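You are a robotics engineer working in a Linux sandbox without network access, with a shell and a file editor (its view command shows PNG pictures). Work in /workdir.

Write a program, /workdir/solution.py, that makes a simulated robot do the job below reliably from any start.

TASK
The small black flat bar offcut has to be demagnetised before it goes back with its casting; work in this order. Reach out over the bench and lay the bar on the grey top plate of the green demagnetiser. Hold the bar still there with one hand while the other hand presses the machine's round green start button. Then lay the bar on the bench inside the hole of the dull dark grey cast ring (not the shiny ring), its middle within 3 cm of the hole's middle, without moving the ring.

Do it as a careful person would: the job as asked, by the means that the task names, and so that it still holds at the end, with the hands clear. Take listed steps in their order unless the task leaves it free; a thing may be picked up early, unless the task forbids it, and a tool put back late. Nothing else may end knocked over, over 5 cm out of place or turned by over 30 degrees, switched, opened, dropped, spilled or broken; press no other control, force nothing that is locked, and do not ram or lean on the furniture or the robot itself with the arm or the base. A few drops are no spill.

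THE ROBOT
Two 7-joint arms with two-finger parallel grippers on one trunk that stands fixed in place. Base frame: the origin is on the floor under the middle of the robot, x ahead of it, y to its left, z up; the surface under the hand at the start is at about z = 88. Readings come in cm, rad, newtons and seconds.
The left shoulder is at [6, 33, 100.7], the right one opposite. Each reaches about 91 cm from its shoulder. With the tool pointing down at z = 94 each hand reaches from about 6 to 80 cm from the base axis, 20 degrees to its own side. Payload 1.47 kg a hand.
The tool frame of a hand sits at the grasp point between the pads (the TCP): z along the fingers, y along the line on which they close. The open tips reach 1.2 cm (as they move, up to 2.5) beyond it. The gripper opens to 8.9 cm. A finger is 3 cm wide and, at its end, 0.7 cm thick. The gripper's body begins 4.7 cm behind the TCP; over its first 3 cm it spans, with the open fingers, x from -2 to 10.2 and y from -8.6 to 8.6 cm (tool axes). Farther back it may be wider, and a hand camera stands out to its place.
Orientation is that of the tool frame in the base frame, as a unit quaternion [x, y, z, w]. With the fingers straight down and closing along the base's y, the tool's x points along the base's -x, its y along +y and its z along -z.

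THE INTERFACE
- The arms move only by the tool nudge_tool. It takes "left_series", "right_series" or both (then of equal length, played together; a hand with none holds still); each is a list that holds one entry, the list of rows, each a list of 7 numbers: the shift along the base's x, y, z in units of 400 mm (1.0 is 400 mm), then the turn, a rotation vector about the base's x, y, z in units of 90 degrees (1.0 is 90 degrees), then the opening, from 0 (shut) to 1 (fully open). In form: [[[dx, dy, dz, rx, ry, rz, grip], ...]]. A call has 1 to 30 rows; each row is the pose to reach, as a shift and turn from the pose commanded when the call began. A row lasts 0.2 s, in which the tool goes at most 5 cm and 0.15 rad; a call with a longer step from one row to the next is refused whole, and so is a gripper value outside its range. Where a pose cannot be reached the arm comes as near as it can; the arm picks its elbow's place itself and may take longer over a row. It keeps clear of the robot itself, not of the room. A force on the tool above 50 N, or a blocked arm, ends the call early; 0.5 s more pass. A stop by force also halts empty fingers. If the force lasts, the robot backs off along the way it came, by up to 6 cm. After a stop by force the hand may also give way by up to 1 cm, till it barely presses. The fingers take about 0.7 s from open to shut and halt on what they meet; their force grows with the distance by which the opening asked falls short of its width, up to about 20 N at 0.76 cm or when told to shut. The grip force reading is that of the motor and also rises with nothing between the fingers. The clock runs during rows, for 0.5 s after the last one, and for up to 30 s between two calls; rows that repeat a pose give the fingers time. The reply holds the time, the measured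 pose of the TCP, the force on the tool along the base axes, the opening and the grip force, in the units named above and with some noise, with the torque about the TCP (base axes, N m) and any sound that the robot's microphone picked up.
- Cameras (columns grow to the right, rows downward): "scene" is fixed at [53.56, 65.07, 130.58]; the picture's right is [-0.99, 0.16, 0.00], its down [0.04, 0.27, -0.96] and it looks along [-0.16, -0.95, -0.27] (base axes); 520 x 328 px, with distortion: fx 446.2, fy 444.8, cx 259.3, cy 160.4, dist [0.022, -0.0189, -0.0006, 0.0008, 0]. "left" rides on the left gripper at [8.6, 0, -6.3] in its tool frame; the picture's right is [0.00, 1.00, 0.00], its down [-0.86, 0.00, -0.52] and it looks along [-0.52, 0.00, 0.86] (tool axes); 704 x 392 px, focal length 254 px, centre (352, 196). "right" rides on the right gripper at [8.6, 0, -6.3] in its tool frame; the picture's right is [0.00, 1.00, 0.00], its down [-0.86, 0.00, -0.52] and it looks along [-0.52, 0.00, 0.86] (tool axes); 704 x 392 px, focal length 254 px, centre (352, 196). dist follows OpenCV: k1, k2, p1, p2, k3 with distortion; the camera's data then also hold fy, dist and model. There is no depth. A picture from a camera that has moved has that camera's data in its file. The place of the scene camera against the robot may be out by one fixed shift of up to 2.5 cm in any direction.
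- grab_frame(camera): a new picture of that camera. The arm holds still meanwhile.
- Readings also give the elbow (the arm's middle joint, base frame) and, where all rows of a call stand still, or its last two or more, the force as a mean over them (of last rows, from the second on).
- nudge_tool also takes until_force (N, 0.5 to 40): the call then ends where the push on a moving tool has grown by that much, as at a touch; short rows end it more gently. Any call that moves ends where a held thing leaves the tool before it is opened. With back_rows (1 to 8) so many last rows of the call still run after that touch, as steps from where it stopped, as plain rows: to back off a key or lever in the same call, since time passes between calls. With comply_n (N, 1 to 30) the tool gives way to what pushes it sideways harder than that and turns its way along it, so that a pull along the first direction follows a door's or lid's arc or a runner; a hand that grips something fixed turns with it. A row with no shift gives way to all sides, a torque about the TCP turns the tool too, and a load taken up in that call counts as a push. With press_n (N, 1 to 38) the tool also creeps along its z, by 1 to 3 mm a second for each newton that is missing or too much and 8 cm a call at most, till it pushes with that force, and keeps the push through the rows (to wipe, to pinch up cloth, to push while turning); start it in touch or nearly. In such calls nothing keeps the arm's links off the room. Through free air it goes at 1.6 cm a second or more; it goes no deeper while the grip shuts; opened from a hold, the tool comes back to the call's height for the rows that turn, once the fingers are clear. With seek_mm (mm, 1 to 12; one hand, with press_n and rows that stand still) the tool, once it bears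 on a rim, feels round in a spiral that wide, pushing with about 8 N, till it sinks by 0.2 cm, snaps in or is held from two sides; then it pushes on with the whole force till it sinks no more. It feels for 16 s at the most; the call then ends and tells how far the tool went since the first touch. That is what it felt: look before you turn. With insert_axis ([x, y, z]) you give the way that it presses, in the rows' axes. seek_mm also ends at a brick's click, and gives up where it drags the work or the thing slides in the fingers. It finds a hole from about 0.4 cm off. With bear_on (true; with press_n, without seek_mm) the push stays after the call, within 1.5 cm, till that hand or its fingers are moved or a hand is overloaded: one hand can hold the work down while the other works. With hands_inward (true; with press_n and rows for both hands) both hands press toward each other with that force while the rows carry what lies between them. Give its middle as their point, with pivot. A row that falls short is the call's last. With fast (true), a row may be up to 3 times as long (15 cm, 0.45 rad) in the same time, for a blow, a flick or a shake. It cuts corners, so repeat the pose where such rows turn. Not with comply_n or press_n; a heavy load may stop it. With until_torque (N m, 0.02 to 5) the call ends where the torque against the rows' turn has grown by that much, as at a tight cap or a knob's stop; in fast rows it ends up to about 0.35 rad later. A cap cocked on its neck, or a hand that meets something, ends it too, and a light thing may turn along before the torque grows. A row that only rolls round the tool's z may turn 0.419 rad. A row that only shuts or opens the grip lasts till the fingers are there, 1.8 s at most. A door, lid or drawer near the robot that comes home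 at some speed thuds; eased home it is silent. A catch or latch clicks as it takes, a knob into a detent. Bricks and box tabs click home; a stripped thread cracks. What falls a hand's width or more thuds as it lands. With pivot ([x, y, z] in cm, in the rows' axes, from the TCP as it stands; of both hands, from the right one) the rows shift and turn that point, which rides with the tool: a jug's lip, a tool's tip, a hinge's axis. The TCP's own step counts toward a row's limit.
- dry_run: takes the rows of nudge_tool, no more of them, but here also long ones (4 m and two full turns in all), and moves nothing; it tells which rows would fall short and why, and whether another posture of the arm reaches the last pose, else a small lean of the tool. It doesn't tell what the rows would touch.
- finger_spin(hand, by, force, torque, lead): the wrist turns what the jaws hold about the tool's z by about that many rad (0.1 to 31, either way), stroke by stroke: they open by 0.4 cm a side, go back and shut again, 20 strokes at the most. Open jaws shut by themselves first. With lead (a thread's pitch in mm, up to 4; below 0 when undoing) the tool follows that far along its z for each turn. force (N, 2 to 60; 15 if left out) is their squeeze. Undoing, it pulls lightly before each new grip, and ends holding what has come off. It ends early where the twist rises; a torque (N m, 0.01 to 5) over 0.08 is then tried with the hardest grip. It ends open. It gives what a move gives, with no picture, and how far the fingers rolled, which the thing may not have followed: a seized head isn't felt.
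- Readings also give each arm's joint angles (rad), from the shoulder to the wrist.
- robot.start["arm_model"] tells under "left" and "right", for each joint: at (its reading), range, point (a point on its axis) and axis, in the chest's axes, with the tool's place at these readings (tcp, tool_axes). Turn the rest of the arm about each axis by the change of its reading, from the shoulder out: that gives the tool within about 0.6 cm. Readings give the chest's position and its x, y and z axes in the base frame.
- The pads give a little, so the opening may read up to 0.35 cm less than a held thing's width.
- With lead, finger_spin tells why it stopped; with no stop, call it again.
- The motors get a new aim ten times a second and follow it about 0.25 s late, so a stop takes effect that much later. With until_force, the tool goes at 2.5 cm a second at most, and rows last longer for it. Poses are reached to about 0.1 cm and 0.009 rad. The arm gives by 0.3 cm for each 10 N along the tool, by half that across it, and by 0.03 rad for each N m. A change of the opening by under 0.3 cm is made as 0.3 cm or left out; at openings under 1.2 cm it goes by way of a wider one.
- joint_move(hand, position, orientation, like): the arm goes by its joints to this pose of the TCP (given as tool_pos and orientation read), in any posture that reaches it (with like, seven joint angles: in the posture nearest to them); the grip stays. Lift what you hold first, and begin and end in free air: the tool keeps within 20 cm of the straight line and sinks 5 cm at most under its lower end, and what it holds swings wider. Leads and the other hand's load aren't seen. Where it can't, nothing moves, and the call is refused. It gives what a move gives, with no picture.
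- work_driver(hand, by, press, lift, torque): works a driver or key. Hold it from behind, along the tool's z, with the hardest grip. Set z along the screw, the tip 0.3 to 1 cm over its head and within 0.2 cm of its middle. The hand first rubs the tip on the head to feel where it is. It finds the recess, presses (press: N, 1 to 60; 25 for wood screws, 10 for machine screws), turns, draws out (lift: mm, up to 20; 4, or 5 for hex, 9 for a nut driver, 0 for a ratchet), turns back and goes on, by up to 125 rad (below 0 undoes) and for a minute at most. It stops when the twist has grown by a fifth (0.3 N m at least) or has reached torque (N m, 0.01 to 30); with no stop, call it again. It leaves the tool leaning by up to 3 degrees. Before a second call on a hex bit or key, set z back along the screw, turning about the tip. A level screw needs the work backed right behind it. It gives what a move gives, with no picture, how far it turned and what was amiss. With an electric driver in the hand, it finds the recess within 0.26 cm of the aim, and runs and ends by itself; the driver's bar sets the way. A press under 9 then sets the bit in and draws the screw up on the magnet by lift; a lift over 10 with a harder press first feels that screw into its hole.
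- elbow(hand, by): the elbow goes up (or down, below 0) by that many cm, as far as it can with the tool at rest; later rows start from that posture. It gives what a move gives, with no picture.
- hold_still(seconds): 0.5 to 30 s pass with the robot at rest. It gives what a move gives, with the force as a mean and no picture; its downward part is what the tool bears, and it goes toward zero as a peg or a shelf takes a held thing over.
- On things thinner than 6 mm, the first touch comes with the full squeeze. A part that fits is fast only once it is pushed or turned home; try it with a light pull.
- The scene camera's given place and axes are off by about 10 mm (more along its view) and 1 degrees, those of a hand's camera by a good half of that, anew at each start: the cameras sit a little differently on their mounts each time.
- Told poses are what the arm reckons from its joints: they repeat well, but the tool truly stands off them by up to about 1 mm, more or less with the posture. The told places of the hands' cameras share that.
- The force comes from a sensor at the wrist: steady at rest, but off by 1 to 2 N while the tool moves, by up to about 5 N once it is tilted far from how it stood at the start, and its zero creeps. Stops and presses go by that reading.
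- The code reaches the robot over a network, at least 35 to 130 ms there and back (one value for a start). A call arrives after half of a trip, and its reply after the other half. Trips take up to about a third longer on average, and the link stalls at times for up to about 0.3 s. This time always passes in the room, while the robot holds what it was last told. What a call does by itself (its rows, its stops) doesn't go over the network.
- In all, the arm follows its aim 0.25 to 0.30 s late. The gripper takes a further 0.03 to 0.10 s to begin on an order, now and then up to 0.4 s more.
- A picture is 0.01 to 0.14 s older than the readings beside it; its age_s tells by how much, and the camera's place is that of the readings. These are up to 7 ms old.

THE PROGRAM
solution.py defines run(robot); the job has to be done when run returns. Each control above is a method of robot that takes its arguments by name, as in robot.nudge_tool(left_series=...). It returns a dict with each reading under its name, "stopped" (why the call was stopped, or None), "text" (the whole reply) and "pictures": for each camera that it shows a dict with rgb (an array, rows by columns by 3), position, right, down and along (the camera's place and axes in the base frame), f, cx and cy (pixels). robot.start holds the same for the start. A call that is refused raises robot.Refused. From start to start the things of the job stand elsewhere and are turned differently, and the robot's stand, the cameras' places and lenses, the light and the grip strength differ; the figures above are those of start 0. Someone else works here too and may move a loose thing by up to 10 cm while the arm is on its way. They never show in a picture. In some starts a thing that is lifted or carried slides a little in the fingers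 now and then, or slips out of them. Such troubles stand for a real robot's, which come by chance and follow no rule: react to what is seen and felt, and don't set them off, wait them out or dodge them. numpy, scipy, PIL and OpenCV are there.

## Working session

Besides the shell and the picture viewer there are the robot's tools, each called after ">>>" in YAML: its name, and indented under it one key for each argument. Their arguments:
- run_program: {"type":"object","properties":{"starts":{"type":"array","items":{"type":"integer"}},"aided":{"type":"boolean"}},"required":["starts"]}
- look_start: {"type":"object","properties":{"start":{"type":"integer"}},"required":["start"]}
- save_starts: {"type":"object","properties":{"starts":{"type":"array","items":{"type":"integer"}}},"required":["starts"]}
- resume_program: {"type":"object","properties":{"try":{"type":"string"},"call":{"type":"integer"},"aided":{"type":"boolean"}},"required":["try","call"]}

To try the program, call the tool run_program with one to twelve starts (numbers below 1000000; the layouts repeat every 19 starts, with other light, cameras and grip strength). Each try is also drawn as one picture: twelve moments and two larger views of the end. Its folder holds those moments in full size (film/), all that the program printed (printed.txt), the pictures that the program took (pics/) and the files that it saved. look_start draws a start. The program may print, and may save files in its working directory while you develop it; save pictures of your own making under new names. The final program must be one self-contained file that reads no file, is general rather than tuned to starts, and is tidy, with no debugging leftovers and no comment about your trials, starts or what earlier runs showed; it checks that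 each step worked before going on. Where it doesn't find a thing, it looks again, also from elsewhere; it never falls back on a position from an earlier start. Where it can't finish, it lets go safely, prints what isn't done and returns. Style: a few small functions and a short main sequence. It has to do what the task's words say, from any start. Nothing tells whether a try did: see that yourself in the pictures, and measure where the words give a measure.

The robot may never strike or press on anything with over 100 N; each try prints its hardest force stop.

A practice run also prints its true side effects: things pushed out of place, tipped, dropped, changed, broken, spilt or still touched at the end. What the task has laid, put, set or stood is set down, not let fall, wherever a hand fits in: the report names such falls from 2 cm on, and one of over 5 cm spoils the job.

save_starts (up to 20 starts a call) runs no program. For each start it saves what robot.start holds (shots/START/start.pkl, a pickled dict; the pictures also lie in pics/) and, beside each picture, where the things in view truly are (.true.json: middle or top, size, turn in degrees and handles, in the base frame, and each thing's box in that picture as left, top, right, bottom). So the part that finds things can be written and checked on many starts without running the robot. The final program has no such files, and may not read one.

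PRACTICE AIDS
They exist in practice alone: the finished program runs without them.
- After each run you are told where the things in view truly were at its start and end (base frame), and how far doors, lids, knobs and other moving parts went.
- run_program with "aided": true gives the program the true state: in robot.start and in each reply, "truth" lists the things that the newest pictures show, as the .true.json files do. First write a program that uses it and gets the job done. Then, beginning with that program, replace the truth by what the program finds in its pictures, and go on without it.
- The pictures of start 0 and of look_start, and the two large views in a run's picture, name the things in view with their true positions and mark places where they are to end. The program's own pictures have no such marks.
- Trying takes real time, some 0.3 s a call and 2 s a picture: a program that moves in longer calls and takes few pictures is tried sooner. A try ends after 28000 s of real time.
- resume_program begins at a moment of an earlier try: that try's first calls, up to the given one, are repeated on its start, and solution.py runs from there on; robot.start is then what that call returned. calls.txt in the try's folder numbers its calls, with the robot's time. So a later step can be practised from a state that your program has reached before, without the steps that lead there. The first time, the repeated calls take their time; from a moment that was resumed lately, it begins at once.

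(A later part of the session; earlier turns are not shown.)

View /workdir/start0/pics/000_scene.png

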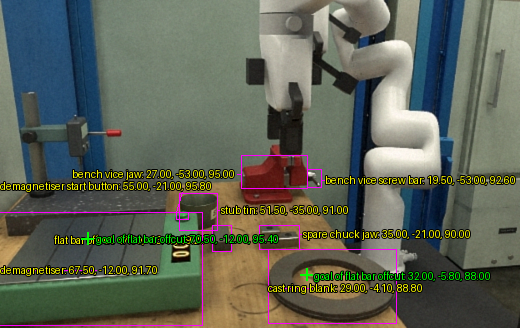

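```bash
cd /workdir; cp dev/p1_see.py dev/p1_v2.py; cp dev/p2_act.py dev/p2_v2.py; cat dev/p1_see.py dev/p2_act.py | grep -v '^ *DEBUG(' | awk 'length>120 {print NR": "length": "$0}'; python3 -m pyflakes --version; python3 -m pycodestyle --version; cat runs/013_start31/out.txt | cut -c1-200
```

```text
171: 129:         fit = cv2.resize(cv2.matchTemplate(around, patch, cv2.TM_CCOEFF_NORMED), None, fx=5, fy=5, interpolation=cv2.INTER_CUBIC)
313: 129:     red = np.nan_to_num(view.sample(at_height(machine.plate + turned(local, machine.yaw), PLATE_TOP), view.rgb)[..., 0], nan=128)
384: 123:         self.nudge([[0, 0, 0, 0, 0, 0, self.grip / FULL_OPENING]] * 8, press_n=force, insert_axis=[0, 0, -1], bear_on=True)
424: 122:     housing = box(machine.plate - direction(machine.yaw) * PANEL_DEPTH / 2, MACHINE_SIZE, machine.yaw, (BENCH, PLATE_TOP))
446: 131:     lengthwise = [(BAR_LENGTH, FULL_OPENING, shift * bar.width, 1.2 * abs(shift) + (0.35 if bar.width == max(BAR_SIDES) else -1.5))
454: 132:             room = tree.query(grasp_point(grasp, bar.middle, bar.base) + hand_points(opening) @ tool_axes(heading, LEAN).T)[0].min()
488: 122:             places = [at_height(xy + turned(np.array([-back, side]), OUTWARD), BENCH + 25) for back in (6, 12, 18, 0, 24)]
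650: 123:         view.tone[view.cover([box(middle, size, self.left.pose[3], self.left.pos[2] + np.array([-3.5, 0.5]))], 3)] = np.nan
3.2 r 9 [] [ 20.05 -51.88 119.99 180.    -0.11] w 0.0 F [-0.2, 0.1, 0.0] gf 17.5   q [ 1.1 -1.3 -0.4  1.8 -0.7  2.5 -2.7]
4.3 l 2 [] [  37.96    7.99  122.01 -179.89   -0.  ] w 8.88 F [0.1, 0.0, -0.1] gf 0.1   q [ 0.9 -0.1 -0.2  1.4 -0.   1.8 -2.5]
   D pic 0 left ([36.6, -24.7, 89.2], 90.0, 0)
7.7 l 13 [] [ 42.03  26.05 124.   -90.27  20.19] w 8.88 F [-0.2, 0.5, -0.4] gf 0.0   q [ 0.5 -0.3 -0.4  1.6  0.2  1.8 -1.4]
   D pic 1 left ([36.6, -24.7, 89.2], 90.0, 0)
10.2 l 9 [] [ 41.95  -8.07 124.05 -89.79  19.54] w 8.88 F [0.4, 0.2, 0.4] gf 0.1   q [ 0.7  0.2 -0.   1.1  0.2  1.6 -0.8]
   D pic 2 left ([36.6, -24.7, 89.2], 90.0, 0)
13.4 l 12 [] [ 26.13   0.04 121.98   0.12  25.4 ] w 8.88 F [-0.1, -0.2, 0.3] gf 0.0   q [ 0.7 -0.4  0.4  1.8 -0.2  1.5  1.1]
   D pic 3 left ([36.6, -24.7, 89.2], 90.0, 0)
   D calibration 918 924 [0.67 0.27 0.21] [ 0.01 -0.5   0.47]
   D (24.600000381469727, 6.8000030517578125) 3.8000000000000007
   D rings [((0.48853784380480647), ([78.35, 21.36])), ((0.35460301116108894), ([46.11, 20.45]))]
   D bars [(([ 36.7, -24.5,  88. ,  90.2]), 3.5, (0.67)), (([ 36.7, -24.5,  88. ,  90. ]), 3.5, (0.67)), (([ 36.6, -23.8,  88. ,  78.2]), 2.5, (0.35)), (([ 36.5, -23.8,  88. , 102.2]), 2.5, (0.33))]
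20.6 l 6 [] [ 34.62 -16.98 112.92 -35.05  19.72] w 8.88 F [0.3, 0.3, -0.4] gf 0.0   q [ 0.8  0.1  0.4  1.6 -0.2  1.2  0.6]
   D pic 4 left ([36.6, -24.7, 89.2], 90.0, 0)
22.1 l 3 [] [ 28.98 -25.09 113.14 -35.08  20.25] w 8.88 F [-0.1, -0.3, -0.2] gf 0.2   q [ 0.9  0.3  0.4  1.3 -0.4  1.3  0.8]
   D pic 5 left ([36.6, -24.7, 89.2], 90.0, 0)
   D bars [(([ 36.8, -24.7,  88. ,  90.1]), 3.5, (0.68)), (([ 36.8, -24.7,  88. ,  90.1]), 3.5, (0.68)), (([ 36.8, -24.7,  88. ,  78.8]), 2.5, (0.38)), (([ 36.8, -24.6,  88. , 101.3]), 2.5, (0.37))]
   D grasps [((1.16), ([-89.9,   3.5,   6.1,   0. ,   0. ]), (2.0)), ((0.96), ([-89.9,   3.5,   6.1,  -1. ,   0. ]), (2.8)), ((0.96), ([-89.9,   3.5,   4.8,   0. ,   0. ]), (2.3)), ((0.81), ([-89.9,  
25.5 l 8 [] [ 36.83 -24.2  101.24 -90.09  19.95] w 6.08 F [0.7, 0.3, -0.5] gf 0.1   q [ 0.5  0.4  0.6  1.5 -0.1  0.9 -0.5]
   D pic 6 left ([36.6, -24.7, 89.2], 90.0, 0)
   D track [-0.07 -0.06] -0.0 0.75
26.9 l 3 [] [ 36.69 -24.28  94.76 -90.01  19.96] w 6.08 F [0.5, 0.4, 0.7] gf 0.0   q [ 0.6  0.5  0.5  1.7 -0.1  0.8 -0.5]
   D pic 7 left ([41.4, -22.3, 89.2], 95.0, 0)
   D track [0. 0.] 0.0 0.0
P Setback: the bar is no longer where it was seen.
29.8 r 1 [] [ 19.95 -52.1  120.01 179.89   0.34] w 0.0 F [0.1, 0.0, 0.2] gf 17.8   q [ 1.1 -1.3 -0.4  1.8 -0.7  2.5 -2.7]
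31.1 l 3 [] [ 36.7  -24.23 101.35 -90.01  19.96] w 6.08 F [0.4, 0.1, -0.7] gf 0.1   q [ 0.6  0.4  0.6  1.5 -0.1  0.9 -0.5]
32.0 r 1 [] [ 20.01 -52.04 120.01 180.    -0.34] w 0.0 F [0.1, 0.0, 0.1] gf 17.0   q [ 1.1 -1.3 -0.4  1.8 -0.7  2.5 -2.7]
34.4 l 8 [] [ 34.83 -17.03 112.95 -34.97  20.25] w 6.08 F [-0.1, -0.1, 0.0] gf 0.2   q [ 0.7  0.1  0.4  1.6 -0.2  1.2  0.6]
   D pic 8 left ([41.4, -22.3, 89.2], 95.0, 0)
35.9 l 3 [] [ 29.09 -25.38 113.06 -34.97  20.01] w 6.08 F [-0.2, 0.0, 0.2] gf 0.0   q [ 0.9  0.4  0.5  1.2 -0.4  1.3  0.8]
   D pic 9 left ([41.4, -22.3, 89.2], 95.0, 0)
   D bars [(([ 41.5, -22.3,  88. ,  94.7]), 3.5, (0.67)), (([ 41.5, -22.3,  88. ,  94.9]), 3.5, (0.67)), (([ 41.3, -22.3,  88. ,  82. ]), 2.5, (0.35)), (([ 41.3, -22.3,  88. , 107. ]), 2.5, (0.34))]
37.9 l 4 [] [ 39.37 -14.74 113.03 -35.05  20.03] w 6.08 F [-0.6, 0.0, -0.1] gf 0.0   q [ 0.6  0.1  0.4  1.6 -0.2  1.2  0.5]
   D pic 10 left ([41.4, -22.3, 89.2], 95.0, 0)
39.4 l 3 [] [ 33.69 -22.95 113.   -34.81  19.85] w 6.08 F [-0.2, 0.1, -0.1] gf 0.1   q [ 0.8  0.3  0.5  1.3 -0.4  1.3  0.7]
   D pic 11 left ([41.4, -22.3, 89.2], 95.0, 0)
   D bars [(([ 41.6, -22.2,  88. ,  94.8]), 3.5, (0.65)), (([ 41.5, -22.2,  88. ,  94.8]), 3.5, (0.65)), (([ 41.5, -22.2,  88. ,  83.5]), 2.5, (0.36)), (([ 41.5, -22.2,  88. , 107.4]), 2.5, (0.36))]
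   D grasps [((0.29), ([94.8,  3.5,  6.1,  0. ,  0. ]), (0.6)), ((0.13), ([94.8,  3.5,  4.8,  1. ,  0. ]), (0.9)), ((0.09), ([94.8,  3.5,  4.8,  0. ,  0. ]), (0.6)), ((0.07), ([94.8,  3.5,  6.1,  1. ,
42.5 l 6 [] [ 39.97 -22.43 101.45   4.75  19.58] w 8.88 F [-0.8, -0.1, 0.5] gf 0.0   q [ 0.9  0.5  0.3  1.3 -0.5  1.3  1.4]
   D pic 12 left ([41.4, -22.3, 89.2], 95.0, 0)
   D track [ 0.09 -0.01] 0.4 0.71
44.1 l 4 [] [ 40.15 -22.29  93.77   5.26  19.61] w 8.88 F [-0.9, -0.2, 0.6] gf 0.0   q [ 0.9  0.6  0.3  1.4 -0.5  1.1  1.5]
   D pic 13 left ([41.4, -22.3, 89.2], 95.0, 0)
   D track [0.02 0.01] -0.6 0.78
45.1 l 1 [] [ 39.99 -22.38  93.57   4.77  19.58] w 8.88 F [-0.9, -0.2, 0.1] gf 0.1   q [ 0.9  0.6  0.3  1.4 -0.5  1.1  1.5]
47.1 l 6 ['until_force'] [ 40.08 -22.29  90.31   4.67  19.59] w 8.88 F [-0.8, -0.3, 0.2] gf 0.2   q [ 0.9  0.6  0.3  1.5 -0.6  1.   1.5]
   D pic 14 left ([41.4, -22.3, 89.2], 95.0, 0)
49.3 l 3 [] [ 40.07 -22.33  90.38   4.77  19.58] w 7.99 F [-0.6, -0.9, 0.2] gf 22.5   q [ 0.9  0.6  0.3  1.5 -0.6  1.   1.5]
51.4 l 6 [] [ 40.1  -22.3  100.66   4.58  19.73] w 7.99 F [-1.0, -0.3, -4.5] gf 22.6   q [ 0.9  0.5  0.3  1.3 -0.5  1.3  1.4]
54.2 l 10 [] [ 63.89  -5.97 100.71 -34.78  19.99] w 7.99 F [-0.1, 0.8, -4.9] gf 22.7   q [ 0.3  0.6  0.4  1.3 -0.2  1.   0.1]
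55.1 l 1 [] [ 63.94  -6.   100.48 -35.21  20.12] w 7.99 F [-0.2, 0.0, -4.8] gf 23.1   q [ 0.3  0.6  0.4  1.3 -0.2  0.9  0.1]
57.8 l 13 ['until_force'] [ 63.91  -6.06  97.79 -35.22  20.06] w 7.99 F [-0.4, -0.4, -2.2] gf 21.9 stopped in row 10 (left hand): the force on the tool changed by as much as was asked; the commanded p
60.0 l 8 ['press_n', 'insert_axis', 'bear_on'] [ 63.88  -6.02  97.79 -35.25  20.19] w 7.99 F [-0.2, -0.2, 2.5] gf 23.3   q [ 0.3  0.6  0.4  1.4 -0.2  0.9  0.1]
63.1 r 12 [] [ 45.99 -17.82 106.42 179.89   0.11] w 0.0 F [0.5, 0.0, 0.1] gf 17.4   q [ 1.8 -0.5 -1.1  1.9 -0.5  1.5 -2.4]
64.6 r 4 [] [ 49.99 -15.8  100.09 180.    -0.11] w 0.0 F [-0.2, 0.2, 0.2] gf 17.3   q [ 2.  -0.5 -1.4  1.9 -0.5  1.3 -2.4]
67.0 r 8 ['until_force'] [ 50.02 -15.84  98.43 180.    -0.23] w 0.0 F [-0.8, -0.9, 3.6] gf 16.9 stopped in row 8 (right hand): the force on the tool changed by as much as was asked; the commanded pose
67.8 r 1 [] [ 50.08 -15.88 100.71 179.89  -0.11] w 0.0 F [0.3, -0.3, 0.0] gf 17.3   q [ 2.  -0.5 -1.4  1.9 -0.5  1.3 -2.4]
68.9 r 2 [] [ 45.87 -17.74 106.39 180.    -0.23] w 0.0 F [-0.6, -0.2, 0.2] gf 17.4   q [ 1.8 -0.5 -1.1  1.9 -0.5  1.5 -2.4]
   D pic 15 right ([64.9, -7.0, 96.7], 55.0, 0)
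   D pic 16 right ([64.9, -6.9, 96.7], 55.0, 0)
   D display True 0.9336219336219336
   D press True ['running', 'zero']
78.6 r 12 [] [ 20.19 -51.91 119.97 179.89   0.46] w 0.0 F [0.1, 0.1, 0.2] gf 17.9   q [ 1.1 -1.2 -0.4  1.8 -0.7  2.5 -2.7]
80.0 l 2 [] [ 63.89  -6.01 100.47 -35.22  20.06] w 7.99 F [-0.2, 0.0, -5.1] gf 22.7   q [ 0.3  0.5  0.4  1.3 -0.2  0.9  0.1]
83.0 l 12 [] [ 44.77  21.35 100.76 -34.84  19.78] w 7.99 F [-0.3, -0.8, -5.0] gf 22.6   q [ 0.1 -0.5  0.2  2.5  0.3  0.8 -0.6]
   D pic 17 left ([45.8, 20.5, 98.8], 55.0, 7)
   D rings [((0.34615633264184), ([46.12, 20.71]))]
   D ring [0.01 0.27]
84.6 l 4 [] [ 44.79  21.63  93.12 -34.76  20.07] w 7.99 F [-0.6, -0.1, -4.8] gf 23.2   q [ 0.1 -0.4  0.2  2.6  0.3  0.6 -0.6]
86.7 l 13 ['until_force'] [ 44.87  21.58  91.33 -34.77  20.52] w 7.99 F [-0.4, -0.1, -2.4] gf 22.9 stopped in row 7 (left hand): the force on the tool changed by as much as was asked; the commanded po
89.0 l 8 ['press_n', 'insert_axis', 'bear_on'] [ 44.87  21.58  91.33 -34.77  20.52] w 7.99 F [-0.5, -0.1, -3.0] gf 22.5   q [ 0.1 -0.3  0.2  2.7  0.4  0.5 -0.6]
90.4 l 3 [] [ 44.87  21.57  91.32 -34.83  19.99] w 8.88 F [-0.7, -0.2, 0.2] gf 0.1   q [ 0.1 -0.3  0.2  2.7  0.4  0.5 -0.6]
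91.9 l 4 [] [ 44.83  21.58  94.29 -34.76  19.96] w 8.88 F [-0.9, 0.0, 0.1] gf 0.0   q [ 0.1 -0.4  0.2  2.6  0.3  0.6 -0.6]
93.2 l 3 [] [ 44.79  21.64 101.41 -34.76  19.96] w 8.88 F [-0.2, 0.1, 0.2] gf 0.0   q [ 0.1 -0.5  0.1  2.5  0.3  0.9 -0.6]
94.8 l 4 [] [ 44.05  28.22 112.98 -34.82  20.3 ] w 8.88 F [-0.4, -0.4, -0.1] gf 0.1   q [ 0.  -0.6  0.   2.2  0.2  1.2 -0.6]
   D pic 18 left ([46.1, 20.6, 89.2], 55.0, 0)
96.3 l 3 [] [ 38.39  20.04 112.98 -35.14  19.99] w 8.88 F [-0.3, -0.5, -0.1] gf 0.0   q [ 0.1 -0.7  0.2  2.3  0.3  1.2 -0.4]
   D pic 19 left ([46.1, 20.6, 89.2], 55.0, 0)
   D bars [(([46.2, 20.7, 88. , 55. ]), 3.5, (0.64)), (([46.2, 20.7, 88. , 55.4]), 3.5, (0.64)), (([46.2, 20.7, 88. , 46.7]), 2.5, (0.36)), (([46.1, 20.7, 88. , 64.8]), 2.5, (0.35))]
   D rings [((0.3560003060847521), ([46.22, 20.56]))]
P The bar lies 0.1 cm from the middle of the ring.
P Done.
python3.13: No module named pyflakes
python3.13: No module named pycodestyle
```

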